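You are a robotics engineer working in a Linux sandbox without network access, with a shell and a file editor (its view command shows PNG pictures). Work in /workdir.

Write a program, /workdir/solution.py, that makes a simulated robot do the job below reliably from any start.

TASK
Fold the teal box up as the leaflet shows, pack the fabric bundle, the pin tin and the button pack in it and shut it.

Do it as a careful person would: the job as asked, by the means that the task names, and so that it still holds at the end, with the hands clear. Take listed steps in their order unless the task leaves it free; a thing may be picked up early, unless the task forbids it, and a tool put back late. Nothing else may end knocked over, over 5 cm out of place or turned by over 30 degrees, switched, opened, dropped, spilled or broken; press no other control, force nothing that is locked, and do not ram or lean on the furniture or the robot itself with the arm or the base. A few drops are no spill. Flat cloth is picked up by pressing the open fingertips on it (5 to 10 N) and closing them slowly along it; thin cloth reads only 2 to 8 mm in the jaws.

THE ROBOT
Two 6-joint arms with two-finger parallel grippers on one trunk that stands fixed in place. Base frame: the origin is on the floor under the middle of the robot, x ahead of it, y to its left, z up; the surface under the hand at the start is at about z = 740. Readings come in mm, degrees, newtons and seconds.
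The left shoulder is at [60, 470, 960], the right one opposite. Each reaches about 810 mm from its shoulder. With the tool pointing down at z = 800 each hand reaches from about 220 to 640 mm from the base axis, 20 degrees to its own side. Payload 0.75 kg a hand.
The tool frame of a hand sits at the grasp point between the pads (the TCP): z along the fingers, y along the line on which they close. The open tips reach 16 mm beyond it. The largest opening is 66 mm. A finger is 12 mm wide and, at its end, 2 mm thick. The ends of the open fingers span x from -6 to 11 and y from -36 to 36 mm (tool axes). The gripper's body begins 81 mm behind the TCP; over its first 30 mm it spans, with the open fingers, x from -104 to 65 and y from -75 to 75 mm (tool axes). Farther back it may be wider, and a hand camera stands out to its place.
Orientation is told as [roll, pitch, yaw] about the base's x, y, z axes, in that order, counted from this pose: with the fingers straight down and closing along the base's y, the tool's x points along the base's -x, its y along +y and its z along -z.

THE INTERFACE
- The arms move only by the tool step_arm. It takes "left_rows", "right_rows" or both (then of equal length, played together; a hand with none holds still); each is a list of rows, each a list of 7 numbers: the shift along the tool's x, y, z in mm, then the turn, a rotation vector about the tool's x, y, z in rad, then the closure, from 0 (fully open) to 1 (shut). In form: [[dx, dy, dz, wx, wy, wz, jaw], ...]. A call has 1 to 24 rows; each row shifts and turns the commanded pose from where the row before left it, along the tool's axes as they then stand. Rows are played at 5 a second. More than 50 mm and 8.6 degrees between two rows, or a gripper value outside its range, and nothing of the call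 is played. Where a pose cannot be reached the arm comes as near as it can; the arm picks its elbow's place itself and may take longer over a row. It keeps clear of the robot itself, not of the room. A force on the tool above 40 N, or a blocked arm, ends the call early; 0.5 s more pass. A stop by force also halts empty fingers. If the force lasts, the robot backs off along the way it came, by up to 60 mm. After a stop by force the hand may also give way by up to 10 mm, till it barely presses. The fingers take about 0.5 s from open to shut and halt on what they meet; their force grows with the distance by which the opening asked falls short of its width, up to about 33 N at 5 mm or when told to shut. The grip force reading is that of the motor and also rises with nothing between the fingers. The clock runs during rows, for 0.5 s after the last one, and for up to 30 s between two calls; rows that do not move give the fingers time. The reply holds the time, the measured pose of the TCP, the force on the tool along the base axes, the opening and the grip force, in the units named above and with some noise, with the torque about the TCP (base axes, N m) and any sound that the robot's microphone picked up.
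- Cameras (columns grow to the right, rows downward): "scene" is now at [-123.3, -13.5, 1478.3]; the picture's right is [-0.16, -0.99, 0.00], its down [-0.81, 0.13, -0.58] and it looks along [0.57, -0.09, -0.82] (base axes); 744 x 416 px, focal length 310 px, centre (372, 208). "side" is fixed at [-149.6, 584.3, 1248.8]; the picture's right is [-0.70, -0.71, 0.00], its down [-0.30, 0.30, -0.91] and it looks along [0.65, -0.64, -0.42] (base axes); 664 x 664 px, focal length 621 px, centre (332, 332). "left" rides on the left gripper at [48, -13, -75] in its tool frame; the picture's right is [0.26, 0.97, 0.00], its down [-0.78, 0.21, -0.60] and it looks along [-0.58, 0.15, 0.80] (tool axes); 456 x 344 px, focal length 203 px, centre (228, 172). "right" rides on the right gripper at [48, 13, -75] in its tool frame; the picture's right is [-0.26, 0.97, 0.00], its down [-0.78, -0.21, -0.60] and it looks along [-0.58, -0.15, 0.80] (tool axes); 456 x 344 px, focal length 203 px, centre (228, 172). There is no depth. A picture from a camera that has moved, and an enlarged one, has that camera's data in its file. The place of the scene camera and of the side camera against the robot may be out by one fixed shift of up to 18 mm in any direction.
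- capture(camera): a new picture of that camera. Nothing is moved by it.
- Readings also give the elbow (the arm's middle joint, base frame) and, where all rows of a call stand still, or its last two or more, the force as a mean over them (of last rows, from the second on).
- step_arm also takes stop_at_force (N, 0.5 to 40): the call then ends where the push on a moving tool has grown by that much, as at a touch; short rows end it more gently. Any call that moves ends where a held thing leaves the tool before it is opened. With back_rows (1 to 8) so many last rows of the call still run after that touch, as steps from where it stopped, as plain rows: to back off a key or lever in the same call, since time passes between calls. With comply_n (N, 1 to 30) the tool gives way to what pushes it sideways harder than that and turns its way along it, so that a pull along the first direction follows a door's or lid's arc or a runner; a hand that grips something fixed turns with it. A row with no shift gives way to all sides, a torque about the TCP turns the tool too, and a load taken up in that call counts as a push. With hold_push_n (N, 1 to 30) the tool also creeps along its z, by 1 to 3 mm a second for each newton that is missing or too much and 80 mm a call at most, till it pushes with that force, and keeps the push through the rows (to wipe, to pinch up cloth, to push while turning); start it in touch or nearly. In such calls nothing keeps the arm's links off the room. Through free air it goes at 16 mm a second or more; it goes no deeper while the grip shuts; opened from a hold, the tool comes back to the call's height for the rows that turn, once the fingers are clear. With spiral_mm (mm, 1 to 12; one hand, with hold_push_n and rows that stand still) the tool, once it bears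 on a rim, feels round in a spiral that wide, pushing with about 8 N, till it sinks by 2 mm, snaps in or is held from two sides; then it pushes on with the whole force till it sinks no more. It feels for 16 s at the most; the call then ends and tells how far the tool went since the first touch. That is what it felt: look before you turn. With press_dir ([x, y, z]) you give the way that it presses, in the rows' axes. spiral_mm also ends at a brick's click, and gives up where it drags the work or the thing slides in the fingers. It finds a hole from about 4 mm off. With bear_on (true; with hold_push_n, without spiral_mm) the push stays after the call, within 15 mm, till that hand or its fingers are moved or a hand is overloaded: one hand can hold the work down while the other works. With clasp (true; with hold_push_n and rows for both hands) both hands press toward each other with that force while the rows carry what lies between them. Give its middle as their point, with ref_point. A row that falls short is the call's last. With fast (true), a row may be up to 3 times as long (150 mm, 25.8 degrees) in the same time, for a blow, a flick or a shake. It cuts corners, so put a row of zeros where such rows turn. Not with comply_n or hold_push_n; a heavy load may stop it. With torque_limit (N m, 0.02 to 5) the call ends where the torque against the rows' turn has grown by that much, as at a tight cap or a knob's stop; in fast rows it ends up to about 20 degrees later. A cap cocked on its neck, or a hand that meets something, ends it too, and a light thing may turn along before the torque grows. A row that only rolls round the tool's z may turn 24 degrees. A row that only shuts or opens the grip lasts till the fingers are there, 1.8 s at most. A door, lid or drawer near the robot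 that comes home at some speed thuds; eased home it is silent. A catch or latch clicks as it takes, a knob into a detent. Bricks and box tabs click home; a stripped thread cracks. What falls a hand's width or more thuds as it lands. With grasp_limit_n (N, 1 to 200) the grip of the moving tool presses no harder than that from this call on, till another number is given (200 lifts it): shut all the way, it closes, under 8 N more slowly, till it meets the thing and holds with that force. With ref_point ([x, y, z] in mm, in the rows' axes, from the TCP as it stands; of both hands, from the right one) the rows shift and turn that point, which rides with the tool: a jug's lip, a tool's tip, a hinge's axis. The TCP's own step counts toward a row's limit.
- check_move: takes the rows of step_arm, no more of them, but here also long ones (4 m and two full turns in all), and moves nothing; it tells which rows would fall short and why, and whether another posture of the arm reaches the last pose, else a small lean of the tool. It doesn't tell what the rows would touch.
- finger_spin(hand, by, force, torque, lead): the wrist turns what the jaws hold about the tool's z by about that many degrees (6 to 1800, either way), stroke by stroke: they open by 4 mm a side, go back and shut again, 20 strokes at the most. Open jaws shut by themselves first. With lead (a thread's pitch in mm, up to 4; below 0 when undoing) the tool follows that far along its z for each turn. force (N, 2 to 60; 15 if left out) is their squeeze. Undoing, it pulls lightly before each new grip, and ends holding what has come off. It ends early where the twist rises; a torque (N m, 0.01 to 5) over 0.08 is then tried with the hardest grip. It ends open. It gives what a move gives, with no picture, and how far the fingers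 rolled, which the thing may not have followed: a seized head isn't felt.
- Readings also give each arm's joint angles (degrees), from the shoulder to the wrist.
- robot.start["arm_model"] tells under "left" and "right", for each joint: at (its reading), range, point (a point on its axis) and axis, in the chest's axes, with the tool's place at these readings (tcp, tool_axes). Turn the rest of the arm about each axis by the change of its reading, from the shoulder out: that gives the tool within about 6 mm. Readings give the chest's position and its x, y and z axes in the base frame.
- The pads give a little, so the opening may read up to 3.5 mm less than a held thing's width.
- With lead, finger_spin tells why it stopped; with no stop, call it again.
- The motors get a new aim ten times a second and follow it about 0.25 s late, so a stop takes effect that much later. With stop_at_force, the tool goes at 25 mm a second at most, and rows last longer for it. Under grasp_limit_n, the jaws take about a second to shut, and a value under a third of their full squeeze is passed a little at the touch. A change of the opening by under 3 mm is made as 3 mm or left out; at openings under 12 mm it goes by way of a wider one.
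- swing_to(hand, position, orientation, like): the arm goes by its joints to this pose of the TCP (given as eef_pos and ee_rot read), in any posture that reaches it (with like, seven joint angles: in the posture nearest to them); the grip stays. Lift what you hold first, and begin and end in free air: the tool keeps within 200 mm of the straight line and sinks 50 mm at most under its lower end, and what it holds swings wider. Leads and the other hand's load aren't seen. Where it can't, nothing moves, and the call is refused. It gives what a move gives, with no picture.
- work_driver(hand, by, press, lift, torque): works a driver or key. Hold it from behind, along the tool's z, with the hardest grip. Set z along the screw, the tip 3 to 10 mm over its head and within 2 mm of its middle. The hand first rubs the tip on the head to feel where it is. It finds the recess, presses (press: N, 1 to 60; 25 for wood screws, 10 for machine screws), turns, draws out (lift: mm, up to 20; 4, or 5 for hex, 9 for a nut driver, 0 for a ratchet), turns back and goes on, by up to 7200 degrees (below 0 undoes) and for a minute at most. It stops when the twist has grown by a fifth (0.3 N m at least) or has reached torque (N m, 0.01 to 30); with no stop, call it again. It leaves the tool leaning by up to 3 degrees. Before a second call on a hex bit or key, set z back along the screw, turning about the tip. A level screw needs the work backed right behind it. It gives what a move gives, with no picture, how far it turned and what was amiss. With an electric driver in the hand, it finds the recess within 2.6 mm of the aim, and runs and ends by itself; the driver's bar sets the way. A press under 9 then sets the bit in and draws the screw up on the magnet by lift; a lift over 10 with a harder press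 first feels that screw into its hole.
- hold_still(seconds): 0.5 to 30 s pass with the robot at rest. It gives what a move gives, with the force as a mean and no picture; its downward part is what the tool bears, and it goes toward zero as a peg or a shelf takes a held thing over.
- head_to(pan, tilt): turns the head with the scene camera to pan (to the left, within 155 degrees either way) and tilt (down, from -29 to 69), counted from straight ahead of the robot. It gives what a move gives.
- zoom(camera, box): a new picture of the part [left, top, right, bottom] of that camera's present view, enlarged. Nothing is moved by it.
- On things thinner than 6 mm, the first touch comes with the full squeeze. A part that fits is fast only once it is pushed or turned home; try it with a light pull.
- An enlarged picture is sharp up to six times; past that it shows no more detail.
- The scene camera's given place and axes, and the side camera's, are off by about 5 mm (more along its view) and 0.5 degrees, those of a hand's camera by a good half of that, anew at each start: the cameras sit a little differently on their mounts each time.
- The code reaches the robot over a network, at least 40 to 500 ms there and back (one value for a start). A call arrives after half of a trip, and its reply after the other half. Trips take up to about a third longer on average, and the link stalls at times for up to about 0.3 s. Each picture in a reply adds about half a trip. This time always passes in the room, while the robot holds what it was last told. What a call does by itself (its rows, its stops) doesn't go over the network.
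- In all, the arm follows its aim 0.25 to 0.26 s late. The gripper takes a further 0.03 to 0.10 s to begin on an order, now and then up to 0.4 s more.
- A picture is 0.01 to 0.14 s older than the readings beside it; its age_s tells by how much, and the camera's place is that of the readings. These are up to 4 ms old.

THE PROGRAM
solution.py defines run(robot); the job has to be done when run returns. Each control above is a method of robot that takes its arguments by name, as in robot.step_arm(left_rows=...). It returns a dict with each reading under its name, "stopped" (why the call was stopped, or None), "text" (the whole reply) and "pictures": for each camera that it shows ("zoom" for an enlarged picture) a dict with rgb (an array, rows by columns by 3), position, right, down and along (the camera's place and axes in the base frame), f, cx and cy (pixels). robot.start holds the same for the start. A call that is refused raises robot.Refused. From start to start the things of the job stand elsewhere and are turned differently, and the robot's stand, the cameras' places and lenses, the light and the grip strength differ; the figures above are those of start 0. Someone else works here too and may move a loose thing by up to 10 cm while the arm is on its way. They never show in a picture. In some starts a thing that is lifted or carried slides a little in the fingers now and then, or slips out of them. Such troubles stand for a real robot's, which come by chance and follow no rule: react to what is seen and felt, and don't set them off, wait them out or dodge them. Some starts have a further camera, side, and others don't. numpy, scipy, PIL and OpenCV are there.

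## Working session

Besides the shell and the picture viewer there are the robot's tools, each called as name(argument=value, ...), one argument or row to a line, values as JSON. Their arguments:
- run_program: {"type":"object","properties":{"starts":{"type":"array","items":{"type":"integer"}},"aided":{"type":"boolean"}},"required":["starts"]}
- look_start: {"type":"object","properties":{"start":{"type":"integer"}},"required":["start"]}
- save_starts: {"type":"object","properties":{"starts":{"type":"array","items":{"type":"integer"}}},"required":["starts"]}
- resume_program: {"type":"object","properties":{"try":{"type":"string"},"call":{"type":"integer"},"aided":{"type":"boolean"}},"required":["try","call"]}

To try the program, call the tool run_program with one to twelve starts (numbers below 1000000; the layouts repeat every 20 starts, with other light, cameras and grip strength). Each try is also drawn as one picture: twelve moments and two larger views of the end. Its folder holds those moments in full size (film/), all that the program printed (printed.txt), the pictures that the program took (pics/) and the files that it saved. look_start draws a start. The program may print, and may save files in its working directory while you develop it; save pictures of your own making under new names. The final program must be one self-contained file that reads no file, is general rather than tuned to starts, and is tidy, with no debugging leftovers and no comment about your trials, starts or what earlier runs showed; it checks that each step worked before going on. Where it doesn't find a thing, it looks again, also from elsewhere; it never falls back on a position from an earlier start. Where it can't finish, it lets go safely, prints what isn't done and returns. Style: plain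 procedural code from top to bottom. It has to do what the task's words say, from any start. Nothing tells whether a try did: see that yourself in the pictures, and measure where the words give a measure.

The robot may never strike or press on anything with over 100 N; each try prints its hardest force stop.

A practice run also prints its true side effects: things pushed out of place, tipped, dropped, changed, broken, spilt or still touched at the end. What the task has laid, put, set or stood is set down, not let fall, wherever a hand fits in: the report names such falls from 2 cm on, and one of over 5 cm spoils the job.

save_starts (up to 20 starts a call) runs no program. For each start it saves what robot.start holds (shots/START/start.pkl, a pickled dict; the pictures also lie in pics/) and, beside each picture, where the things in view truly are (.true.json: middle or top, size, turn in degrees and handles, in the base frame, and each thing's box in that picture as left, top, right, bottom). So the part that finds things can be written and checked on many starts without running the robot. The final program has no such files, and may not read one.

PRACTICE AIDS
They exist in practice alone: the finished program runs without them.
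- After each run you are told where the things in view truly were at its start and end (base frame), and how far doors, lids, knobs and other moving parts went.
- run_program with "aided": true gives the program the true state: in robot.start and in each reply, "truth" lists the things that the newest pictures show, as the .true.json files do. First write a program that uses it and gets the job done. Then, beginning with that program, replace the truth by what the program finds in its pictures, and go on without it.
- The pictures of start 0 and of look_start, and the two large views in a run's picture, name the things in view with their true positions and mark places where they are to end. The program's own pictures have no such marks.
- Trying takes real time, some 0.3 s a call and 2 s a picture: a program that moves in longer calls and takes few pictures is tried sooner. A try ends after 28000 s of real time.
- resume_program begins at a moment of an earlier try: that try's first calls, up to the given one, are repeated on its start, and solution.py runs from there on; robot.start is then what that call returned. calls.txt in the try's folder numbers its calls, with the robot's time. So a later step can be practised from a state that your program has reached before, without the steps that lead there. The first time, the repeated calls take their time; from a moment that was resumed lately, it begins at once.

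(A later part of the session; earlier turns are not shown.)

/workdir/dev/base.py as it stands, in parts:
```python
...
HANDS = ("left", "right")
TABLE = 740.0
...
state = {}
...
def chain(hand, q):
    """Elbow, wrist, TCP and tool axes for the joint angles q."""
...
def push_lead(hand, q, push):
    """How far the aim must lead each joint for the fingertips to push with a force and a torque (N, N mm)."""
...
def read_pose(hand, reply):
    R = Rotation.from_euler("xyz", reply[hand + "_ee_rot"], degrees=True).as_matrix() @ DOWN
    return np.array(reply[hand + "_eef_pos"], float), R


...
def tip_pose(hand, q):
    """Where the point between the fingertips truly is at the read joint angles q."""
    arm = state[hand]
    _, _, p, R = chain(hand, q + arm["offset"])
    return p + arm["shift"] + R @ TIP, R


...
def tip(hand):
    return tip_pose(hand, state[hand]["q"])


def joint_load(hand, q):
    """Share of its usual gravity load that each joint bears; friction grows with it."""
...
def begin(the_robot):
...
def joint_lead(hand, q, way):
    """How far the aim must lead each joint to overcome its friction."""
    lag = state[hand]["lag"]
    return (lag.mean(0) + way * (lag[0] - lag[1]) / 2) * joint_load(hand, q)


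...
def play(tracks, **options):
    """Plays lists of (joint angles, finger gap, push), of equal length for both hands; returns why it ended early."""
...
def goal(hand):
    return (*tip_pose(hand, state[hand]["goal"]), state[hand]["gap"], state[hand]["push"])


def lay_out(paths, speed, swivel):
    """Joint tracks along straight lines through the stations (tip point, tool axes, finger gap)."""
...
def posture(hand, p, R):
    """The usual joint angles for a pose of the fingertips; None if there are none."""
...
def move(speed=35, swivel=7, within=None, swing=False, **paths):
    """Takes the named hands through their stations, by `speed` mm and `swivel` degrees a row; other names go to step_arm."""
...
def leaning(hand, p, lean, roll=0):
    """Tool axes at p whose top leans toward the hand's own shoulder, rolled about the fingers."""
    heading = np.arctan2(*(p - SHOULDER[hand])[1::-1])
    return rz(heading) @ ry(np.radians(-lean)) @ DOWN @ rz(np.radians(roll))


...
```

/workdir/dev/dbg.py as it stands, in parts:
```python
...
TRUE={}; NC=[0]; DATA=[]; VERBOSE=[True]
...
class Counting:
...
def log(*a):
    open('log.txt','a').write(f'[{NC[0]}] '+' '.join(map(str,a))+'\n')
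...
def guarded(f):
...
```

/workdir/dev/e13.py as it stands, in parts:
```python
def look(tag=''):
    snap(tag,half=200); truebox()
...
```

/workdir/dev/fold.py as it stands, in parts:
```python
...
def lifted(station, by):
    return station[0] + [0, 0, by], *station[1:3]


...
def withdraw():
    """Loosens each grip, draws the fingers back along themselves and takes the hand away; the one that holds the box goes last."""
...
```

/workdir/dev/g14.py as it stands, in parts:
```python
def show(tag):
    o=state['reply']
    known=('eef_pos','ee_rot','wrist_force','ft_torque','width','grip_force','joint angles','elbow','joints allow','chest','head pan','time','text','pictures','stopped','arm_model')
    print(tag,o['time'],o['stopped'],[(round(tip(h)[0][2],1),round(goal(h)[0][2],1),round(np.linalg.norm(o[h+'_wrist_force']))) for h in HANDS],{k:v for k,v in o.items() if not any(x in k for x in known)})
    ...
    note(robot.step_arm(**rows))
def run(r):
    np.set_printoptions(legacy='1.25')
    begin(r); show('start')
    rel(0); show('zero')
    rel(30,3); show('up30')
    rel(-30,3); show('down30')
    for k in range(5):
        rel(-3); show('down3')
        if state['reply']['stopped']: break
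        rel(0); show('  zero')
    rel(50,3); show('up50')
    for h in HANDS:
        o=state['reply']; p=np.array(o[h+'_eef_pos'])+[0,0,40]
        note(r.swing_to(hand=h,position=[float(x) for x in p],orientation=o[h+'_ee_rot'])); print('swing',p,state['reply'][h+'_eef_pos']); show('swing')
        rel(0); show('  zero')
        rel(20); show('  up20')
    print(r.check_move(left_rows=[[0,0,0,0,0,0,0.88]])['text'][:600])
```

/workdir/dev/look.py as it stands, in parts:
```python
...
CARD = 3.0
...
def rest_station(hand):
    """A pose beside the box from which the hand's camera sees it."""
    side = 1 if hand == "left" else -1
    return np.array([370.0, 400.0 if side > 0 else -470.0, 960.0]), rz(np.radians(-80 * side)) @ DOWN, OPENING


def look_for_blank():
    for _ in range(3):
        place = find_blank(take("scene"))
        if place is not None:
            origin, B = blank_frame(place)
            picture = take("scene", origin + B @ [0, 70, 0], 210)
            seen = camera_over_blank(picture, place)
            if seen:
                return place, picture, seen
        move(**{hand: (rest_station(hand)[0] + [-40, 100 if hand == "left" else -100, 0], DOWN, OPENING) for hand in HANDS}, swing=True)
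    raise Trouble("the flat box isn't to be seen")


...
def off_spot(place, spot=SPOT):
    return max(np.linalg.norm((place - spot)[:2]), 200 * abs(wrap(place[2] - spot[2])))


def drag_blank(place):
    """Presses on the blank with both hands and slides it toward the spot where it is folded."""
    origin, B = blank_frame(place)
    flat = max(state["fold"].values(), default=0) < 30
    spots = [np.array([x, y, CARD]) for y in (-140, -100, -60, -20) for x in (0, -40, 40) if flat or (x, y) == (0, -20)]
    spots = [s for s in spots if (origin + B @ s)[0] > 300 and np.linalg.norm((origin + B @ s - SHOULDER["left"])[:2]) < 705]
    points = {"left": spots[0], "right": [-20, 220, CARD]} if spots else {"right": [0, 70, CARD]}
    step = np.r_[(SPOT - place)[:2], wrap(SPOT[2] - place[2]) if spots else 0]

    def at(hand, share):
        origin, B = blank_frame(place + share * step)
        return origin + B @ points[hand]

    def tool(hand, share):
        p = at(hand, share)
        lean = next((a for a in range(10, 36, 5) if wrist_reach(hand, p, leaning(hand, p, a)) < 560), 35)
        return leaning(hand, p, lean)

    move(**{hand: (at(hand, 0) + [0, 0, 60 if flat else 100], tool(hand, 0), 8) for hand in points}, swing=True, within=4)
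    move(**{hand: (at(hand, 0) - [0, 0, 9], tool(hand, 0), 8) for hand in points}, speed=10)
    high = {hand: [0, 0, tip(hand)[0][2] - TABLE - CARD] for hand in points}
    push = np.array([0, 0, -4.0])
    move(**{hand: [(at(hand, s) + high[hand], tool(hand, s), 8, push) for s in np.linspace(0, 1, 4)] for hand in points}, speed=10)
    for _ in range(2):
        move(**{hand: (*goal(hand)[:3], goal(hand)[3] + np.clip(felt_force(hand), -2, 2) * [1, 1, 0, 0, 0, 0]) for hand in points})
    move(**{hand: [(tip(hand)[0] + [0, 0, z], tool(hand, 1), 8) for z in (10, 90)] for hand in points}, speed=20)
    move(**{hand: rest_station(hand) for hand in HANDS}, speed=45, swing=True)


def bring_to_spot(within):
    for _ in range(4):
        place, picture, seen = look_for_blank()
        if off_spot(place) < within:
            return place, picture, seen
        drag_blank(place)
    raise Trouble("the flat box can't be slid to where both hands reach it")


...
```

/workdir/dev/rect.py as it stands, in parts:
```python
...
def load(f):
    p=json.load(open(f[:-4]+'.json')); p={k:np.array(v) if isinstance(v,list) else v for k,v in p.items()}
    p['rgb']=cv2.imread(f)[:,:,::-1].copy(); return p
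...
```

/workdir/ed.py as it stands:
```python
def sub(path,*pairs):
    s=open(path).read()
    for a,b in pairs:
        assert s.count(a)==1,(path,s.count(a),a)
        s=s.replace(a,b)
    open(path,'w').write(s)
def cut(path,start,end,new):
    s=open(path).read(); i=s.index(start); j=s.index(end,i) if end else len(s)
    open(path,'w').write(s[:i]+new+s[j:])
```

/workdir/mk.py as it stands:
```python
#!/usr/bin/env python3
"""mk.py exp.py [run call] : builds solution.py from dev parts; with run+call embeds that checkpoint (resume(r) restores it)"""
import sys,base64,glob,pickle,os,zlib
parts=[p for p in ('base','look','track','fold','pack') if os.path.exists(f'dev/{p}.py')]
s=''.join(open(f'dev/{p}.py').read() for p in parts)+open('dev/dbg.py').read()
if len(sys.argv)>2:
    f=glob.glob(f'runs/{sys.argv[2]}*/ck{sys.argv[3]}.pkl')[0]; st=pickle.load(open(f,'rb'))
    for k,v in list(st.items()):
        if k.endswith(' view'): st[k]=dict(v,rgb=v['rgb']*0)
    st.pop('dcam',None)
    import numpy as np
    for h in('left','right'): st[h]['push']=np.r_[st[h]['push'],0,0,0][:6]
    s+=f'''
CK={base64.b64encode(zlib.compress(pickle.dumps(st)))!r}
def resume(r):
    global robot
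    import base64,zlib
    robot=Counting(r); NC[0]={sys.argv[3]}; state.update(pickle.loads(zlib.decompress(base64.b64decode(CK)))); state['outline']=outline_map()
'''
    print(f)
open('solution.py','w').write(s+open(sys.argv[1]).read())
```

resume_program(
  try="073_start70",
  call=6,
)

```text
start 70: the program ran to its end; ended at 21 s after 12 calls; force stops 1, the hardest at 40 N; side effects: none; picture: runs/077_start70/film.png
truly, at the start (base frame, mm): teal box middle [433.0, -26.0, 741.0], turned 162.0 degrees; fabric bundle middle [372.0, 343.0, 749.0], turned 19.0 degrees; teal box inside top [433.0, -28.0, 743.0], turned 162.0 degrees; pin tin middle [413.0, 245.0, 749.0], turned 135.0 degrees; button pack middle [573.0, 306.0, 749.0], turned -93.0 degrees; teal box right back ear middle [298.0, -100.0, 741.0], turned to 0.0 degrees (shut 90.0, open 0.0); teal box right side middle [331.0, 6.0, 741.0], turned to -0.0 degrees (shut 90.0, open 0.0); teal box back wall middle [400.0, -133.0, 741.0], turned to -0.0 degrees (shut 90.0, open 0.0); teal box right lid wing middle [274.0, -209.0, 741.0], turned to 0.0 degrees (shut 90.0, open 0.0); teal box right front ear middle [365.0, 114.0, 741.0], turned to -0.0 degrees (shut 90.0, open 0.0); teal box inner wall middle [485.0, 136.0, 741.0], turned to -0.0 degrees (shut 90.0, open 0.0); teal box lid middle [367.0, -235.0, 741.0], turned to 0.0 degrees (shut 90.0, open 0.0); teal box front wall middle [467.0, 81.0, 741.0], turned to -0.0 degrees (shut 90.0, open 0.0); teal box wall top middle [476.0, 109.0, 741.0], turned to -0.0 degrees (shut 90.0, open 0.0); teal box left back ear middle [502.0, -165.0, 741.0], turned to 0.0 degrees (shut 90.0, open 0.0); teal box left side middle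 [536.0, -58.0, 741.0], turned to -0.0 degrees (shut 90.0, open 0.0)
truly, at the end (base frame, mm): teal box middle [435.0, -24.0, 741.0], turned 162.0 degrees; fabric bundle middle [372.0, 343.0, 749.0], turned 19.0 degrees; teal box inside top [435.0, -25.0, 743.0], turned 162.0 degrees; pin tin middle [413.0, 245.0, 749.0], turned 135.0 degrees; button pack middle [573.0, 306.0, 749.0], turned -93.0 degrees; teal box wall top middle [478.0, 111.0, 742.0], turned to 0.3 degrees (shut 90.0, open 0.0); teal box inner wall middle [487.0, 138.0, 742.0], turned to -0.0 degrees (shut 90.0, open 0.0); teal box front wall middle [469.0, 83.0, 741.0], turned to -0.0 degrees (shut 90.0, open 0.0); teal box lid middle [369.0, -233.0, 741.0], turned to 0.0 degrees (shut 90.0, open 0.0); teal box right front ear middle [367.0, 116.0, 742.0], turned to 0.0 degrees (shut 90.0, open 0.0); teal box lid flap middle [338.0, -330.0, 742.0], turned to 0.0 degrees (shut 90.0, open 0.0); teal box right lid wing middle [276.0, -207.0, 742.0], turned to 0.1 degrees (shut 90.0, open 0.0); teal box left lid wing middle [460.0, -265.0, 742.0], turned to 0.1 degrees (shut 90.0, open 0.0); teal box back wall middle [401.0, -131.0, 741.0], turned to -0.0 degrees (shut 90.0, open 0.0); teal box left front ear middle [571.0, 51.0, 742.0], turned to 0.0 degrees (shut 90.0, open 0.0); teal box right side middle [333.0, 9.0, 742.0], turned to 0.0 degrees (shut 90.0, open 0.0)
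truly, parts that move: teal box right back ear turns from 90 (shut) to 0 (open) degrees: 0 at the start, 0 to 0 on the way, 0 at the end; teal box right side turns from 90 (shut) to 0 (open) degrees: -0 at the start, -0 to -0 on the way, 0 at the end; teal box back wall turns from 90 (shut) to 0 (open) degrees: -0 at the start, -0 to -0 on the way, -0 at the end; teal box right lid wing turns from 90 (shut) to 0 (open) degrees: 0 at the start, 0 to 0.1 on the way, 0.1 at the end; teal box right front ear turns from 90 (shut) to 0 (open) degrees: -0 at the start, -0 to -0 on the way, 0 at the end; teal box inner wall turns from 90 (shut) to 0 (open) degrees: -0 at the start, -0 to -0 on the way, -0 at the end; teal box lid turns from 90 (shut) to 0 (open) degrees: 0 at the start, 0 to 0 on the way, 0 at the end; teal box front wall turns from 90 (shut) to 0 (open) degrees: -0 at the start, -0 to -0 on the way, -0 at the end
start 11.0 None [(744.4, 744.4, 24), (744.4, 744.4, 39)] {}
zero 11.8 None [(744.3, 744.4, 24), (744.4, 744.4, 42)] {'left_mean force': [-10.17, 10.83, 19.71], 'right_mean force': [-8.17, -11.19, 39.0]}
up30 13.0 None [(744.9, 744.4, 3), (752.9, 744.4, 10)] {}
down30 14.1 None [(744.7, 744.4, 28), (744.2, 744.4, 35)] {}
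down3 15.2 stopped in row 1 (right hand): the force on the tool passed its limit at 40 N (the readings are from after the stop); the commanded pose is now the measured one [(744.8, 744.4, 6), (744.7, 744.4, 9)] {'stops so far': '1, the hardest at 40 N'}
up50 16.4 None [(777.2, 744.4, 6), (784.9, 744.4, 7)] {'stops so far': '1, the hardest at 40 N'}
swing [455.7 115.4 833.5] [448.2, 122.3, 803.4]
swing 17.2 None [(787.2, 744.4, 7), (785.2, 744.4, 7)] {'stops so far': '1, the hardest at 40 N'}
  zero 18.0 None [(787.5, 744.4, 6), (785.2, 744.4, 8)] {'left_mean force': [-0.07, 0.56, -6.6], 'right_mean force': [-0.63, -1.26, -6.85], 'stops so far': '1, the hardest at 40 N'}
  up20 18.8 None [(806.3, 744.4, 6), (804.0, 744.4, 7)] {'stops so far': '1, the hardest at 40 N'}
swing [ 362.6 -239.5  860.3] [357.0, -244.0, 843.7]
swing 19.7 None [(806.4, 744.4, 7), (827.5, 744.4, 7)] {'stops so far': '1, the hardest at 40 N'}
  zero 20.4 None [(806.4, 744.4, 7), (828.7, 744.4, 7)] {'left_mean force': [-0.53, 0.66, -6.7], 'right_mean force': [-0.02, -0.75, -6.36], 'stops so far': '1, the hardest at 40 N'}
  up20 21.2 None [(825.7, 744.4, 7), (847.7, 744.4, 7)] {'stops so far': '1, the hardest at 40 N'}
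every row is in reach
```

```bash
cd /workdir && cat > /tmp/q.py <<'E'
exec(open('dev/base.py').read()); exec(open('dev/look.py').read())
import pickle,glob
np.set_printoptions(precision=1,suppress=True,linewidth=200)
class R: pass
r=R(); r.start=pickle.load(open(glob.glob('shots/10/start.pkl')[0],'rb')); begin(r)
print([read_pose(h,r.start)[0] for h in HANDS],[r.start[h+'_ee_rot'] for h in HANDS])
for h,p in (('left',[458,109,734.]),('right',[367,-237,734.])):
    p=np.array(p); T=leaning(h,p,10); q=posture(h,p,T); q1=posture(h,p+[0,0,60],T)
    way=np.sign(np.round(q-q1,4)); print(h,way,joint_load(h,q))
    for w in (way,-way): print(tip_pose(h,q+joint_lead(h,q,w))[0])
    print('push4',tip_pose(h,q+push_lead(h,q,np.r_[0,0,-4.,0,0,0]))[0]-p)
s=pickle.load(open(glob.glob('runs/074_start70/ck*.pkl')[0],'rb'))
np.set_printoptions(precision=2)
for h in HANDS: print(np.degrees(s[h]['lag']))
for f in sorted(glob.glob('runs/074_*/ck*.pkl')):
    s=pickle.load(open(f,'rb')); print(f,[np.degrees(s[h]['lag'])[:,1:3].ravel() for h in HANDS])
E
python3 /tmp/q.py
```

```text
Traceback (most recent call last):
  File "/tmp/q.py", line 5, in <module>
    r=R(); r.start=pickle.load(open(glob.glob('shots/10/start.pkl')[0],'rb')); begin(r)
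                                                                               ~~~~~^^^
  File "<string>", line 162, in begin
NameError: name 'CREASES' is not defined
```

```bash
cd /workdir && sed -i '2a CREASES=[]' /tmp/q.py && python3 /tmp/q.py
```

```text
[array([ 388.7,  364.9, 1045. ]), array([ 351.4,  -43.7, 1006.3])] [[0.3, 0.5, -0.1], [-0.8, 0.5, 0.0]]
left [ 0.  1.  1.  0. -1.  0.] [1.  1.1 1.  1.  1.  1. ]
[453.6 112.1 723.6]
[464.3 102.4 751.2]
push4 [-3.4  3.1 -5.8]
right [ 0.  1.  1.  0. -1.  0.] [1.  0.8 0.7 1.  1.  1. ]
[ 363.9 -239.8  728.4]
[ 373.2 -232.8  743.4]
push4 [-3.  -2.3 -3. ]
[[ 0.05  0.42  0.41 -0.4   0.43  0.34]
 [-0.09 -1.76 -0.57 -0.81 -0.24  0.36]]
[[ 0.12  0.62  0.42 -0.37  0.21  0.51]
 [-0.03 -1.56 -0.47 -0.32 -0.31  0.2 ]]
runs/074_start107/ck79.pkl [array([ 0.23,  0.34, -1.58, -0.4 ]), array([ 0.8 ,  0.37, -1.58, -0.59])]
runs/074_start108/ck65.pkl [array([ 0.38,  0.27, -1.84, -0.73]), array([ 0.96,  0.24, -1.44, -0.82])]
runs/074_start109/ck75.pkl [array([ 0.6 ,  0.38, -1.64, -0.7 ]), array([ 0.8 ,  0.13, -1.38, -0.57])]
runs/074_start110/ck67.pkl [array([ 0.33,  0.54, -1.92, -0.24]), array([ 0.92,  0.34, -1.37, -0.88])]
runs/074_start111/ck57.pkl [array([ 0.23,  0.21, -1.62, -0.49]), array([ 0.76,  0.28, -1.72, -0.62])]
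runs/074_start70/ck65.pkl [array([ 0.42,  0.41, -1.76, -0.57]), array([ 0.62,  0.42, -1.56, -0.47])]
```

```bash
cd /workdir && python3 - <<'E'
s=open('dev/g14.py').read()
s=s[:s.index('def run(r)')]+'''
def run(r):
    np.set_printoptions(legacy='1.25')
    begin(r); show('start')
    P={}
    for h in HANDS:
        p,T=tip(h); T=leaning(h,p,10); P[h]=(p,T); g=np.r_[p[:2],734]
        q=posture(h,g,T); way=np.array([0,1,1,0,-1,0.])
        _,_,a,R=chain(h,q+joint_lead(h,q,way))
        state[h].update(goal=q,way=way,aim=(a,R),gap=8)
    for k in range(3):
        move(**{h:(*P[h],8,np.array([0,0,-4.])) for h in HANDS},speed=10); show('relief')
        move(**{h:(P[h][0]+[0,0,60],P[h][1],8) for h in HANDS},speed=20); show('up')
        move(**{h:(P[h][0]+[0,0,30],P[h][1],8) for h in HANDS},speed=20); show('mid')
        try: move(**{h:(P[h][0]+[0,0,-10.4+1-k],P[h][1],8) for h in HANDS},speed=10); show('down')
        except Trouble: show('stop'); break
'''
open('dev/g14.py','w').write(s)
E
python3 mk.py dev/g14.py
```

```text
(no output)
```

resume_program(
  try="073_start70",
  call=6,
)

```text
start 70: the program ran to its end; ended at 25 s after 12 calls; force stops 0; side effects: kit box front is still touched; kit box lid is still touched; picture: runs/078_start70/film.png
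truly, at the start (base frame, mm): teal box middle [433.0, -26.0, 741.0], turned 162.0 degrees; fabric bundle middle [372.0, 343.0, 749.0], turned 19.0 degrees; teal box inside top [433.0, -28.0, 743.0], turned 162.0 degrees; pin tin middle [413.0, 245.0, 749.0], turned 135.0 degrees; button pack middle [573.0, 306.0, 749.0], turned -93.0 degrees; teal box right back ear middle [298.0, -100.0, 741.0], turned to 0.0 degrees (shut 90.0, open 0.0); teal box right side middle [331.0, 6.0, 741.0], turned to -0.0 degrees (shut 90.0, open 0.0); teal box back wall middle [400.0, -133.0, 741.0], turned to -0.0 degrees (shut 90.0, open 0.0); teal box right lid wing middle [274.0, -209.0, 741.0], turned to 0.0 degrees (shut 90.0, open 0.0); teal box right front ear middle [365.0, 114.0, 741.0], turned to -0.0 degrees (shut 90.0, open 0.0); teal box inner wall middle [485.0, 136.0, 741.0], turned to -0.0 degrees (shut 90.0, open 0.0); teal box lid middle [367.0, -235.0, 741.0], turned to 0.0 degrees (shut 90.0, open 0.0); teal box front wall middle [467.0, 81.0, 741.0], turned to -0.0 degrees (shut 90.0, open 0.0); teal box wall top middle [476.0, 109.0, 741.0], turned to -0.0 degrees (shut 90.0, open 0.0); teal box left back ear middle [502.0, -165.0, 741.0], turned to 0.0 degrees (shut 90.0, open 0.0); teal box left side middle [536.0, -58.0, 741.0], turned to -0.0 degrees (shut 90.0, open 0.0)
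truly, at the end (base frame, mm): teal box middle [432.0, -22.0, 742.0], turned 163.0 degrees; fabric bundle middle [372.0, 343.0, 749.0], turned 19.0 degrees; teal box inside top [432.0, -24.0, 743.0], turned 163.0 degrees; pin tin middle [413.0, 245.0, 749.0], turned 135.0 degrees; button pack middle [573.0, 306.0, 749.0], turned -93.0 degrees; teal box lid middle [367.0, -232.0, 741.0], turned to 0.0 degrees (shut 90.0, open 0.0); teal box wall top middle [474.0, 112.0, 741.0], turned to 0.2 degrees (shut 90.0, open 0.0); teal box front wall middle [465.0, 85.0, 741.0], turned to -0.0 degrees (shut 90.0, open 0.0); teal box inner wall middle [482.0, 140.0, 742.0], turned to -0.0 degrees (shut 90.0, open 0.0); teal box right front ear middle [363.0, 117.0, 742.0], turned to 0.0 degrees (shut 90.0, open 0.0); teal box right lid wing middle [274.0, -206.0, 742.0], turned to 0.1 degrees (shut 90.0, open 0.0); teal box lid flap middle [337.0, -330.0, 741.0], turned to 0.0 degrees (shut 90.0, open 0.0); teal box left lid wing middle [459.0, -264.0, 742.0], turned to 0.1 degrees (shut 90.0, open 0.0); teal box back wall middle [399.0, -130.0, 741.0], turned to -0.0 degrees (shut 90.0, open 0.0); teal box left front ear middle [568.0, 54.0, 742.0], turned to 0.0 degrees (shut 90.0, open 0.0); teal box right back ear middle [297.0, -98.0, 742.0], turned to 0.0 degrees (shut 90.0, open 0.0)
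truly, parts that move: teal box right back ear turns from 90 (shut) to 0 (open) degrees: 0 at the start, 0 to 0 on the way, 0 at the end; teal box right side turns from 90 (shut) to 0 (open) degrees: -0 at the start, -0 to -0 on the way, -0 at the end; teal box back wall turns from 90 (shut) to 0 (open) degrees: -0 at the start, -0 to -0 on the way, -0 at the end; teal box right lid wing turns from 90 (shut) to 0 (open) degrees: 0 at the start, 0 to 0.1 on the way, 0.1 at the end; teal box right front ear turns from 90 (shut) to 0 (open) degrees: -0 at the start, -0 to -0 on the way, 0 at the end; teal box inner wall turns from 90 (shut) to 0 (open) degrees: -0 at the start, -0 to -0 on the way, -0 at the end; teal box lid turns from 90 (shut) to 0 (open) degrees: 0 at the start, 0 to 0 on the way, 0 at the end; teal box front wall turns from 90 (shut) to 0 (open) degrees: -0 at the start, -0 to -0 on the way, -0 at the end
start 11.0 None [(744.4, 744.4, 24), (744.4, 744.4, 39)] {}
relief 12.0 None [(745.1, 744.4, 8), (745.1, 744.4, 7)] {}
up 13.4 None [(801.7, 804.4, 7), (805.5, 804.4, 6)] {}
mid 14.3 None [(774.1, 774.4, 5), (776.0, 774.4, 6)] {}
down 15.7 None [(744.4, 735.0, 28), (744.4, 735.0, 32)] {}
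relief 16.7 None [(745.1, 744.4, 5), (745.1, 744.4, 7)] {}
up 18.1 None [(803.8, 804.4, 7), (804.7, 804.4, 7)] {}
mid 19.0 None [(774.7, 774.4, 5), (774.6, 774.4, 5)] {}
down 20.6 None [(744.5, 734.0, 25), (744.4, 734.0, 30)] {}
relief 21.6 None [(745.0, 744.4, 15), (745.0, 744.4, 9)] {}
up 22.9 None [(802.0, 804.4, 6), (805.6, 804.4, 5)] {}
mid 23.9 None [(774.2, 774.4, 5), (776.0, 774.4, 5)] {}
down 25.5 None [(744.7, 733.0, 23), (744.2, 733.0, 34)] {}
```

```bash
cd /workdir && cat > /tmp/q2.py <<'E'
exec(open('dev/base.py').read()); exec(open('dev/look.py').read()); exec(open('dev/track.py').read())
import pickle,glob,re
np.set_printoptions(precision=1,suppress=True,linewidth=200)
for r in sorted(glob.glob('runs/06[0-9]_*')+glob.glob('runs/07[0-3]_*')):
    out={h:[] for h in HANDS}; F=0
    for f in sorted(glob.glob(r+'/ck*.pkl'),key=lambda f:int(re.findall(r'ck(\d+)',f)[0])):
        state.update(pickle.load(open(f,'rb')))
        for h in HANDS:
            F=max(F,np.linalg.norm(state['reply'][h+'_wrist_force']))
            if np.linalg.norm(goal(h)[0]-rest_station(h)[0])<15: out[h].append(np.linalg.norm(tip(h)[0]-goal(h)[0]))
    if len(out['left'])>5: print(r[5:],[f"{np.median(v):.1f}/{max(v):.1f}" for v in out.values()],round(F),end=' | ')
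E
python3 /tmp/q2.py; grep -n "rest_station" dev/*.py | grep -E "dev/(base|look|track|fold|pack)\.py"; grep -h -o "F=\[[^]]*\]" runs/069_*/log.txt runs/073_*/log.txt | python3 -c "
import sys,numpy as np
v=[np.linalg.norm([float(x) for x in l.strip()[3:-1].split()]) for l in sys.stdin]; print(len(v),np.sort(v)[-25:].round())"
```

```text
060_start22 ['3.9/6.7', '2.9/5.9'] 30 | 060_start23 ['2.6/4.6', '2.7/4.5'] 32 | 060_start25 ['2.4/3.8', '2.5/3.7'] 30 | 060_start28 ['2.6/4.6', '2.3/5.1'] 28 | 060_start30 ['2.7/4.4', '2.4/3.8'] 30 | 060_start32 ['2.4/4.2', '2.4/4.9'] 30 | 060_start33 ['2.8/4.7', '2.7/4.4'] 29 | 060_start34 ['3.0/4.2', '3.1/6.5'] 35 | 060_start36 ['3.1/4.9', '2.4/3.6'] 30 | 060_start37 ['3.1/4.5', '3.0/4.5'] 31 | 065_start40 ['2.5/3.3', '3.0/5.4'] 29 | 065_start44 ['3.6/6.7', '1.6/6.4'] 28 | 065_start60 ['3.6/5.2', '1.4/4.0'] 30 | 065_start61 ['2.8/5.2', '2.8/6.4'] 29 | 065_start62 ['1.7/4.0', '1.8/4.5'] 30 | 065_start63 ['3.1/5.4', '2.6/4.4'] 32 | 065_start64 ['3.7/5.1', '5.0/5.1'] 29 | 065_start65 ['3.2/5.2', '2.8/5.4'] 29 | 065_start66 ['2.3/3.6', '1.5/5.0'] 30 | 065_start68 ['2.3/4.1', '2.9/6.1'] 29 | 066_start44 ['2.0/5.1', '1.2/4.2'] 13 | 067_start44 ['2.3/4.7', '3.8/6.4'] 11 | 069_start67 ['3.2/5.4', '3.4/6.1'] 32 | 069_start69 ['2.8/6.4', '3.3/5.5'] 29 | 069_start71 ['4.3/5.2', '2.6/4.5'] 29 | 069_start72 ['2.9/4.6', '2.6/5.7'] 28 | 069_start73 ['2.9/4.4', '3.5/6.4'] 27 | 069_start74 ['3.1/5.1', '5.1/5.9'] 32 | 069_start76 ['2.1/3.4', '4.2/7.1'] 28 | 069_start78 ['3.0/4.6', '3.5/5.4'] 29 | 069_start79 ['2.7/5.9', '2.1/3.0'] 33 | 073_start100 ['2.6/6.6', '3.0/6.5'] 28 | 073_start101 ['3.7/8.6', '1.7/8.8'] 29 | 073_start102 ['2.4/5.0', '2.8/7.4'] 31 | 073_start103 ['1.8/3.3', '1.3/5.8'] 27 | 073_start104 ['2.0/2.9', '2.5/6.8'] 28 | 073_start105 ['2.2/3.7',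 '2.9/4.0'] 28 | 073_start106 ['3.2/4.5', '3.0/5.9'] 31 | 073_start75 ['3.4/5.1', '2.7/5.9'] 29 | 073_start77 ['3.2/4.1', '4.2/5.6'] 28 | dev/fold.py:71:    move(**{hand: rest_station(hand) for hand in hands}, swing=True, speed=45)
dev/fold.py:458:    move(right=rest_station("right"), swing=True, speed=45)
dev/look.py:190:def rest_station(hand):
dev/look.py:205:        move(**{hand: (rest_station(hand)[0] + [-40, 100 if hand == "left" else -100, 0], DOWN, OPENING) for hand in HANDS}, swing=True)
dev/look.py:263:    move(**{hand: rest_station(hand) for hand in HANDS}, speed=45, swing=True)
dev/look.py:280:    move(**{hand: rest_station(hand) for hand in HANDS}, within=5, swing=True)
dev/look.py:295:            move(**{hand: rest_station(hand)}, speed=45, swing=True)
dev/pack.py:99:    p, R, gap = rest_station("left")
dev/track.py:209:    return np.linalg.norm(goal(hand)[0] - rest_station(hand)[0]) < 25
1281 [30. 31. 31. 31. 31. 31. 31. 31. 31. 31. 31. 31. 31. 32. 32. 32. 32. 33.
 33. 33. 33. 33. 34. 36. 36.]
```

```bash
cd /workdir && cat dev/pack.py
```

```text
# ---------------------------------------------------------------- finding the things to pack

THICK = 18.0


def rectangle(x0, x1, y):
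    return np.array([(x0, -y), (x1, -y), (x1, y), (x0, y)], float)


# half length, half width and corner radius; colour; its patches seen from above, and how far down they go; place and turn in the tray
ITEMS = {
    "fabric bundle": dict(shape=(42.5, 25, 0), colour="red", patches=[rectangle(-42.5, -11, 25), rectangle(11, 42.5, 25)], depth=6, home=(0, 31, 0)),
    "pin tin": dict(shape=(25.5, 25.5, 25.5), colour="blue", patches=[25.5 * np.c_[cosd(np.arange(0, 360, 20)), sind(np.arange(0, 360, 20))]],
                    depth=6, home=(-25, -27, 0)),
    "button pack": dict(shape=(27.5, 20, 0), colour="yellow", patches=[rectangle(-27.5, 27.5, 20)], depth=THICK, home=(35, -29, 0)),
}


def colour_patches(picture, colour):
    """Numbers the patches of a colour that lie on the pale table or on the card, each filled out to its convex hull."""
    rgb = balanced(picture)
    r, g, b = np.moveaxis(rgb / (rgb.mean(2, keepdims=True) + 0.03), 2, 0)
    mask = {"red": r - g - np.abs(g - b) > 0.3, "blue": b - np.maximum(r, g) > 0.3, "yellow": np.minimum(r, g) - b > 0.45}[colour]
    patches = np.zeros(mask.shape, np.int32)
    contours, _ = cv2.findContours(np.uint8(ndimage.binary_opening(mask, np.ones((2, 2)))), cv2.RETR_EXTERNAL, cv2.CHAIN_APPROX_SIMPLE)
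    for hull in map(cv2.convexHull, contours):
        (x, y), radius = cv2.minEnclosingCircle(hull)
        around = np.radians(np.arange(0, 360, 10))
        if np.median(ndimage.map_coordinates(r - b, [y + 2 * radius * np.sin(around), x + 2 * radius * np.cos(around)], order=0, mode="nearest")) < 0.3:
            cv2.fillConvexPoly(patches, hull, 1)
    return ndimage.label(patches)[0]


def ground(place):
    return TABLE + CARD * in_tray(place)


def item_match(picture, patches, name, place):
    """The overlap of a thing, so placed, with the coloured patches that it touches; from 0 to 1."""
    item, top = ITEMS[name], ground(place) + THICK
    cover = np.zeros(patches.shape, np.uint8)
    for corners in item["patches"]:
        flat = place[:2] + corners @ rz(place[2])[:2, :2].T
        pixels = project(picture, [(*p, z) for p in flat for z in (top, top - item["depth"])]) - 0.5
        cv2.fillConvexPoly(cover, np.int32(cv2.convexHull(np.float32(np.clip(pixels, -2000, 2000))) * 16), 1, shift=4)
    shared = np.bincount(patches[cover > 0], minlength=patches.max() + 1)
    sizes = np.bincount(patches.ravel())
    touched = (shared > 0.2 * sizes)[1:] | (shared > 0.2 * shared.sum())[1:]
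    return shared[1:].sum() / max(1, shared[0] + np.where(touched, sizes[1:], shared[1:]).sum())


def fit_item(picture, name):
    """Overlap and place (x, y, angle) of each patch in a picture that may be this thing, the best first."""
    patches = np.pad(colour_patches(picture, ITEMS[name]["colour"]), 100)
    picture = dict(picture, cx=picture["cx"] + 100, cy=picture["cy"] + 100)
    fits = []
    for number, (rows, columns) in enumerate(ndimage.find_objects(patches), 1):
        pixels = np.argwhere(patches[rows, columns] == number)[:, ::-1] + [columns.start + 0.5, rows.start + 0.5]
        flat = on_level(picture, pixels, TABLE + THICK)[:, :2]
        middle = flat.mean(0)
        if not 500 < cv2.contourArea(cv2.convexHull(np.float32(flat))) < 6000 or np.linalg.norm(middle - state["box"][0][:2]) > 580:
            continue
        margin = 2 * max(rows.stop - rows.start, columns.stop - columns.start)
        x0, y0 = max(0, columns.start - margin), max(0, rows.start - margin)
        part, view = patches[y0:rows.stop + margin, x0:columns.stop + margin], dict(picture, cx=picture["cx"] - x0, cy=picture["cy"] - y0)

        def score(x):
            return item_match(view, part, name, x)

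        offset = ITEMS[name]["patches"][0].mean(0)
        x = max((np.r_[middle - rz(a)[:2, :2] @ offset, a] for a in np.radians(np.arange(0, 360, 15))), key=score)
        best = score(x)
        for step in (4, 2, 1, 0.5):
            for way in list(np.diag([step, step, step / 40])) * 3:
                for sign in (1, -1):
                    while (trial := score(x + sign * way)) > best:
                        x, best = x + sign * way, trial
        fits.append((best, x))
    return sorted(fits, key=lambda fit: -fit[0])


def spot_item(camera, name):
    """The thing's place as one camera sees it; None if it doesn't."""
    fits = fit_item(take(camera), name)
    if camera == "scene":
        closer = [fit_item(take(camera, np.r_[place[:2], TABLE + THICK], 80), name) for score, place in fits[:2] if score > 0.25]
        fits = sorted(sum(closer, []), key=lambda fit: -fit[0])
    spotted(camera, name, fits)
    if fits and fits[0][0] > 0.55:
        state["items"][name] = fits[0][1]
        return fits[0][1]
    return None


def find_item(name):
    """Looks for a thing with the scene camera and with the left hand's, which goes from place to place until it is found."""
    p, R, gap = rest_station("left")
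    for shift in ((0, 0, 0), (-80, -70, 0), (130, -60, 0), (0, -260, 0), (40, 150, 0)):
        move(left=(p + shift, R, gap), swing=True, speed=45)
        for camera in ("scene", "left"):
            place = spot_item(camera, name)
            if place is not None:
                return place
    raise Trouble(f"the {name} isn't to be seen")


# ---------------------------------------------------------------- packing

GRIP_HEIGHT = 5.0
PLATFORM = (-320, 0, 0, 500, 700, 0, 830)


def obstacles(but):
    """Upright blocks (x, y, angle, half length, half width, corner radius, top): the robot's platform, the tray's walls, the other things."""
    angle = box_place()[2]
    walls = [(*on_box(x, y, 0)[:2], angle, length, width, 0, TABLE + 53) for x, y, length, width in
             ((SIDE_HINGE, 0, 1.5, 87), (-SIDE_HINGE, 0, 1.5, 87), (0, SANDWICH, 83, 5), (0, 86, 83, 2))]
    return [PLATFORM] + walls + [(*place, *ITEMS[name]["shape"], ground(place) + THICK) for name, place in state["items"].items() if name != but]


def clearance(points, blocks):
    least = np.inf
    for x, y, angle, length, width, radius, top in blocks:
        out = np.abs((points[:, :2] - [x, y]) @ rz(angle)[:2, :2]) - [length - radius, width - radius]
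        beside = np.linalg.norm(np.maximum(out, 0), axis=1) + np.minimum(out.max(1), 0) - radius
        least = min(least, np.maximum(beside, points[:, 2] - top).min())
    return least


def hand_points(p, R, gap):
    """Points on the outsides of the fingers and on the corners of the gripper's body."""
    fingers = [(x * (5 + 0.37 * s), y * (gap / 2 + 2 + 0.45 * s), -s) for s in range(0, 61, 4) for x in (-1, 0, 1) for y in (-1, 1)]
    body = [(x, side * y, -97) for x, y in ((-110, 22), (-70, 22), (-32, 75), (28, 75), (62, 22)) for side in (-1, 1)]
    return p + np.array(fingers + body) @ R.T


def item_points(name, place):
    length, width, radius = ITEMS[name]["shape"]
    a = np.arange(5, 360, 10)
    rim = np.c_[np.clip(2 * cosd(a), -1, 1) * (length - radius) + radius * cosd(a), np.clip(2 * sind(a), -1, 1) * (width - radius) + radius * sind(a)]
    return np.c_[place[:2] + np.r_[rim, [(0, 0)]] @ rz(place[2])[:2, :2].T, np.full(len(a) + 1, TABLE)]


def heading_of(p):
    return np.arctan2(*(p[:2] - SHOULDER["left"][:2])[::-1])


def carrying_at(xy, height, roll, lean, gap):
    """The left fingers round a thing whose bottom is at this height; rolled from the arm's heading, leaning about the line they close on."""
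    return np.r_[xy[:2], height + GRIP_HEIGHT], rz(heading_of(xy) + roll) @ ry(np.radians(lean)) @ DOWN, gap


def grip_rolls(name, place, across):
    """The rolls at which the fingers close across the thing's width (0) or its length (1)."""
    turns = np.arange(0, 360, 30) if ITEMS[name]["shape"][2] else np.array([0, 180]) + 90 * across
    return [roll for roll in wrap(place[2] + np.radians(turns) - heading_of(place)) if abs(roll) < np.radians(160)]


def best_grip(name, place, across, lean, play):
    """Cost and roll of the best way to have the fingers, `play` wider than the thing, round it at a place."""
    options = [(np.inf, 0)]
    for roll in grip_rolls(name, place, across):
        station = carrying_at(place, ground(place), roll, lean, 2 * ITEMS[name]["shape"][1 - across] + play)
        q, reach = posture("left", *station[:2]), wrist_reach("left", *station[:2])
        if q is not None and reach < 584 and abs(q[4]) > 0.35 and abs(q[5]) < 2.9:
            points = hand_points(*station)
            blocks = obstacles(name)
            room = min(clearance(points, blocks[1:]), clearance(points, blocks[:1]) - 12)
            if room > -4:
                options.append((3 * max(0, 8 - room) + max(0, reach - 560) / 2 + abs(roll) + abs(lean) / 5, roll))
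    return min(options)


def plan_carry(name, place, targets, leans):
    """The cheapest way to carry a thing to one of the targets: (across, lean, roll there, target, roll at the target); None if there is none."""
    plans = []
    for across in (0, 1) if ITEMS[name]["shape"][1] < ITEMS[name]["shape"][0] < 30 else (0,):
        for lean in leans:
            cost, roll = best_grip(name, place, across, lean, 12)
            for target in targets if cost < np.inf else ():
                more, last_roll = best_grip(name, target, across, lean, 6)
                plans.append((cost + more + 6 * across + 5 * state["tried"].count((name, across, lean)), across, lean, roll, target, last_roll))
    best = min(plans, key=lambda plan: plan[0], default=[np.inf])
    return best[1:] if best[0] < np.inf else None


def choose_plan(name, place):
    """Straight to the thing's place in the tray, or to another free one there, or else first to a handier place on the table."""
    def free(targets, room):
        return [target for target in targets if clearance(item_points(name, target), obstacles(name)) > room]

    def tray(x, y, angle):
        return np.r_[on_box(x, y, 0)[:2], box_place()[2] + np.radians(angle)]

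    home = free([tray(*ITEMS[name]["home"])], 2)
    targets = home or free([tray(x, y, a) for x in range(-42, 43, 6) for y in range(-36, 49, 6) for a in (0, 90)], 3)
    table = free([np.array([x, y, a]) for x in (400, 480) for y in (220, 300, 380) for a in np.radians([0, 45, 90, 135])], 35)
    return plan_carry(name, place, targets, range(-20, 21, 10)) or plan_carry(name, place, table if targets else [], range(-36, 37, 12))


def hover(name):
    """Brings the open fingers over a thing; returns the plan for carrying it."""
    place = state["items"][name]
    plan = choose_plan(name, place)
    if plan is None:
        raise Trouble(f"the fingers can't get round the {name}")
    p, R, gap = carrying_at(place, ground(place), plan[2], plan[1], OPENING)
    move(left=(p - 100 * R[:, 2], R, gap), swing=True, speed=45, within=3)
    return plan


def pick_up(name):
    """Follows a thing until the hand's camera agrees on where it lies, then grips it; returns the plan for carrying it."""
    for _ in range(5):
        last = state["items"][name]
        hover(name)
        locate_lid()
        place = spot_item("left", name)
        if place is None:
            find_item(name)
        elif np.linalg.norm((place - last)[:2]) < 12:
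            break
    else:
        raise Trouble(f"the {name} doesn't stay where it was seen")
    plan = across, lean, roll, _, _ = hover(name)
    state["tried"].append((name, across, lean))
    width = 2 * ITEMS[name]["shape"][1 - across]
    p, R, gap = carrying_at(place, ground(place), roll, lean, min(OPENING, width + (10 if in_tray(place) else 18)))
    move(left=(p - 24 * R[:, 2], R, gap), speed=20, within=1)
    closer = spot_item("left", name)
    if closer is None or np.linalg.norm((closer - place)[:2]) > 5:
        raise Trouble(f"the {name} is no longer under the fingers")
    move(left=(p, R, gap), speed=8, within=2)
    move(left=[(p, R, 0)] * 7, grasp_limit_n=10)
    debug(f"gripped a{across} l{lean} r{np.degrees(roll):.0f}")
    if abs(state["reply"]["left_width"] - width + 1) > 7:
        raise Trouble(f"the {name} isn't between the fingers")
    return plan


def holding():
    return state["reply"]["left_width"] > 25 and "left the tool" not in (state["reply"]["stopped"] or "")


def set_down(station):
    move(left=lifted(station, 24), speed=10, within=1)
    if not holding():
        raise Trouble("the thing has slipped out of the fingers")
    move(left=[station, pushing(station, 0, 0, -2)], speed=6)
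    state["carrying"] = False
    debug("set")
    (p, R), gap = tip("left"), state["reply"]["left_width"] + 8
    move(left=[(p, R, 0)] + [(p, R, gap)] * 2, grasp_limit_n=200)
    move(left=(p + [0, 0, 30], R, gap), speed=8)
    park("left")


def carry_to(place, roll, lean):
    """Takes the held thing to over a place: low over the table, and higher than the walls near the box."""
    p, R = goal("left")[:2]
    way = []
    for at in np.linspace(np.r_[p[:2], wrap(np.arctan2(-R[0, 1], R[1, 1]) - heading_of(p))], np.r_[place[:2], roll], 13):
        near_box = np.linalg.norm(at[:2] - state["box"][0][:2]) < 185
        way.append(carrying_at(at, TABLE + (66 if near_box else 28), at[2], lean, 0))
    move(left=way, speed=22, swivel=6, within=1.5)


def carry(name):
    """Takes a thing to its place, and follows the box if that is moved meanwhile; if it can't get there, it puts the thing back."""
    keep_tray_at_spot()
    _, lean, roll, target, last_roll = pick_up(name)
    place = state["items"][name]
    state["carrying"] = True
    try:
        carry_to(target, last_roll, lean)
        state["items"][name] = target
        locate()
        moved = state["items"][name]
        if off_spot(moved, target) > 6:
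            target, last_roll = moved, last_roll + moved[2] - target[2] + heading_of(target) - heading_of(moved)
            carry_to(target, last_roll, lean)
    except Trouble:
        if holding():
            carry_to(place, roll, lean)
            set_down(carrying_at(place, ground(place), roll, lean, 0))
        raise
    set_down(carrying_at(target, ground(target), last_roll, lean, 0))
    state["set_down"].add((name, in_tray(target)))


def packed(name):
    """A thing that has merely fallen into the tray is still to be set in its place, if the fingers get round it."""
    place = find_item(name)
    x, y, _ = ((item_points(name, place) - state["box"][0]) @ state["box"][1]).T
    if np.abs(x).max() > 75 or y.min() < -66 or y.max() > 84:
        return False
    return (name, True) in state["set_down"] or [grip[0] for grip in state["tried"]].count(name) > 3 or choose_plan(name, place) is None


def pack():
    """Packs the things one by one, then checks on all of them once more."""
    for name in ITEMS:
        spot_item("scene", name)
    for name in [*ITEMS, *ITEMS]:
        repeat_until(lambda: packed(name), lambda: carry(name), f"the {name} isn't in the box", 6)
    locate_lid()
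```

```bash
cd /workdir && python3 - <<'E'
from ed import *
sub('dev/look.py',('''    move(**{hand: (at(hand, 0) - [0, 0, 9], tool(hand, 0), 8) for hand in points}, speed=10)
''','''    sinking = list(points)
    for depth in range(4, 24, 2):
        if sinking:
            move(**{hand: (at(hand, 0) - [0, 0, depth], tool(hand, 0), 8) for hand in sinking}, speed=10)
            sinking = [hand for hand in sinking if tip(hand)[0][2] - goal(hand)[0][2] < 4.5]
            debug(f"drag {depth} " + " ".join(f"{h} {tip(h)[0][2] - TABLE - CARD:.1f} {np.linalg.norm(state['reply'][h + '_wrist_force']):.0f}" for h in points))
'''),
('''    move(**{hand: rest_station(hand) for hand in HANDS}, speed=45, swing=True)
''','''    go_to_rest(*HANDS)
'''),
('''            move(**{hand: rest_station(hand)}, speed=45, swing=True)
''','''            go_to_rest(hand)
'''),
('''def look_for_blank():
''','''def go_to_rest(*hands):
    """A hand that ends far off in free air has lost step with the robot's commanded pose; a stop sets that to the measured one."""
    stations = {hand: rest_station(hand) for hand in hands}
    move(**stations, swing=True, speed=45)
    if max(np.linalg.norm(tip(hand)[0] - goal(hand)[0]) for hand in hands) > 11:
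        debug("resync")
        play(lay_out({hand: [lifted(s, 15), lifted(s, -15), s] for hand, s in stations.items()}, 10, 7), stop_at_force=0.5)
        move(**stations)


def look_for_blank():
'''),
('''    for _ in range(4):
        place, picture, seen = look_for_blank()
        if off_spot(place) < within:
            return place, picture, seen
        drag_blank(place)
''','''    for _ in range(7):
        place, picture, seen = look_for_blank()
        if off_spot(place) < within:
            return place, picture, seen
        try:
            drag_blank(place)
        except Trouble as trouble:
            print(f"A step failed and is taken up again: {trouble}")
            withdraw()
'''))
sub('dev/fold.py',('''    move(**{hand: rest_station(hand) for hand in hands}, swing=True, speed=45)
''','''    go_to_rest(*hands)
'''),('''    move(right=rest_station("right"), swing=True, speed=45)
''','''    go_to_rest("right")
'''))
E
cat > dev/g13.py <<'E'

def debug(tag): log(tag)
_lfb=look_for_blank
def look_for_blank():
    o=_lfb(); t=TRUE.get('teal box'); log('blank',o[0][:2],round(np.degrees(o[0][2])%360,1),'true',t and t['centre'][:2],t and t['yaw'],'off',round(off_spot(o[0])),'miss',[round(np.linalg.norm(tip(h)[0]-goal(h)[0])) for h in HANDS])
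    if NC[0]<7 and o[0][2]%(2*np.pi)<3:
        for h in HANDS: state[h]['aim']=(state[h]['aim'][0]-[0,0,16],state[h]['aim'][1])
    return o
def run(r):
    begin(Counting(r)); guarded(calibrate)
E
python3 mk.py dev/g13.py
```

```text
(no output)
```

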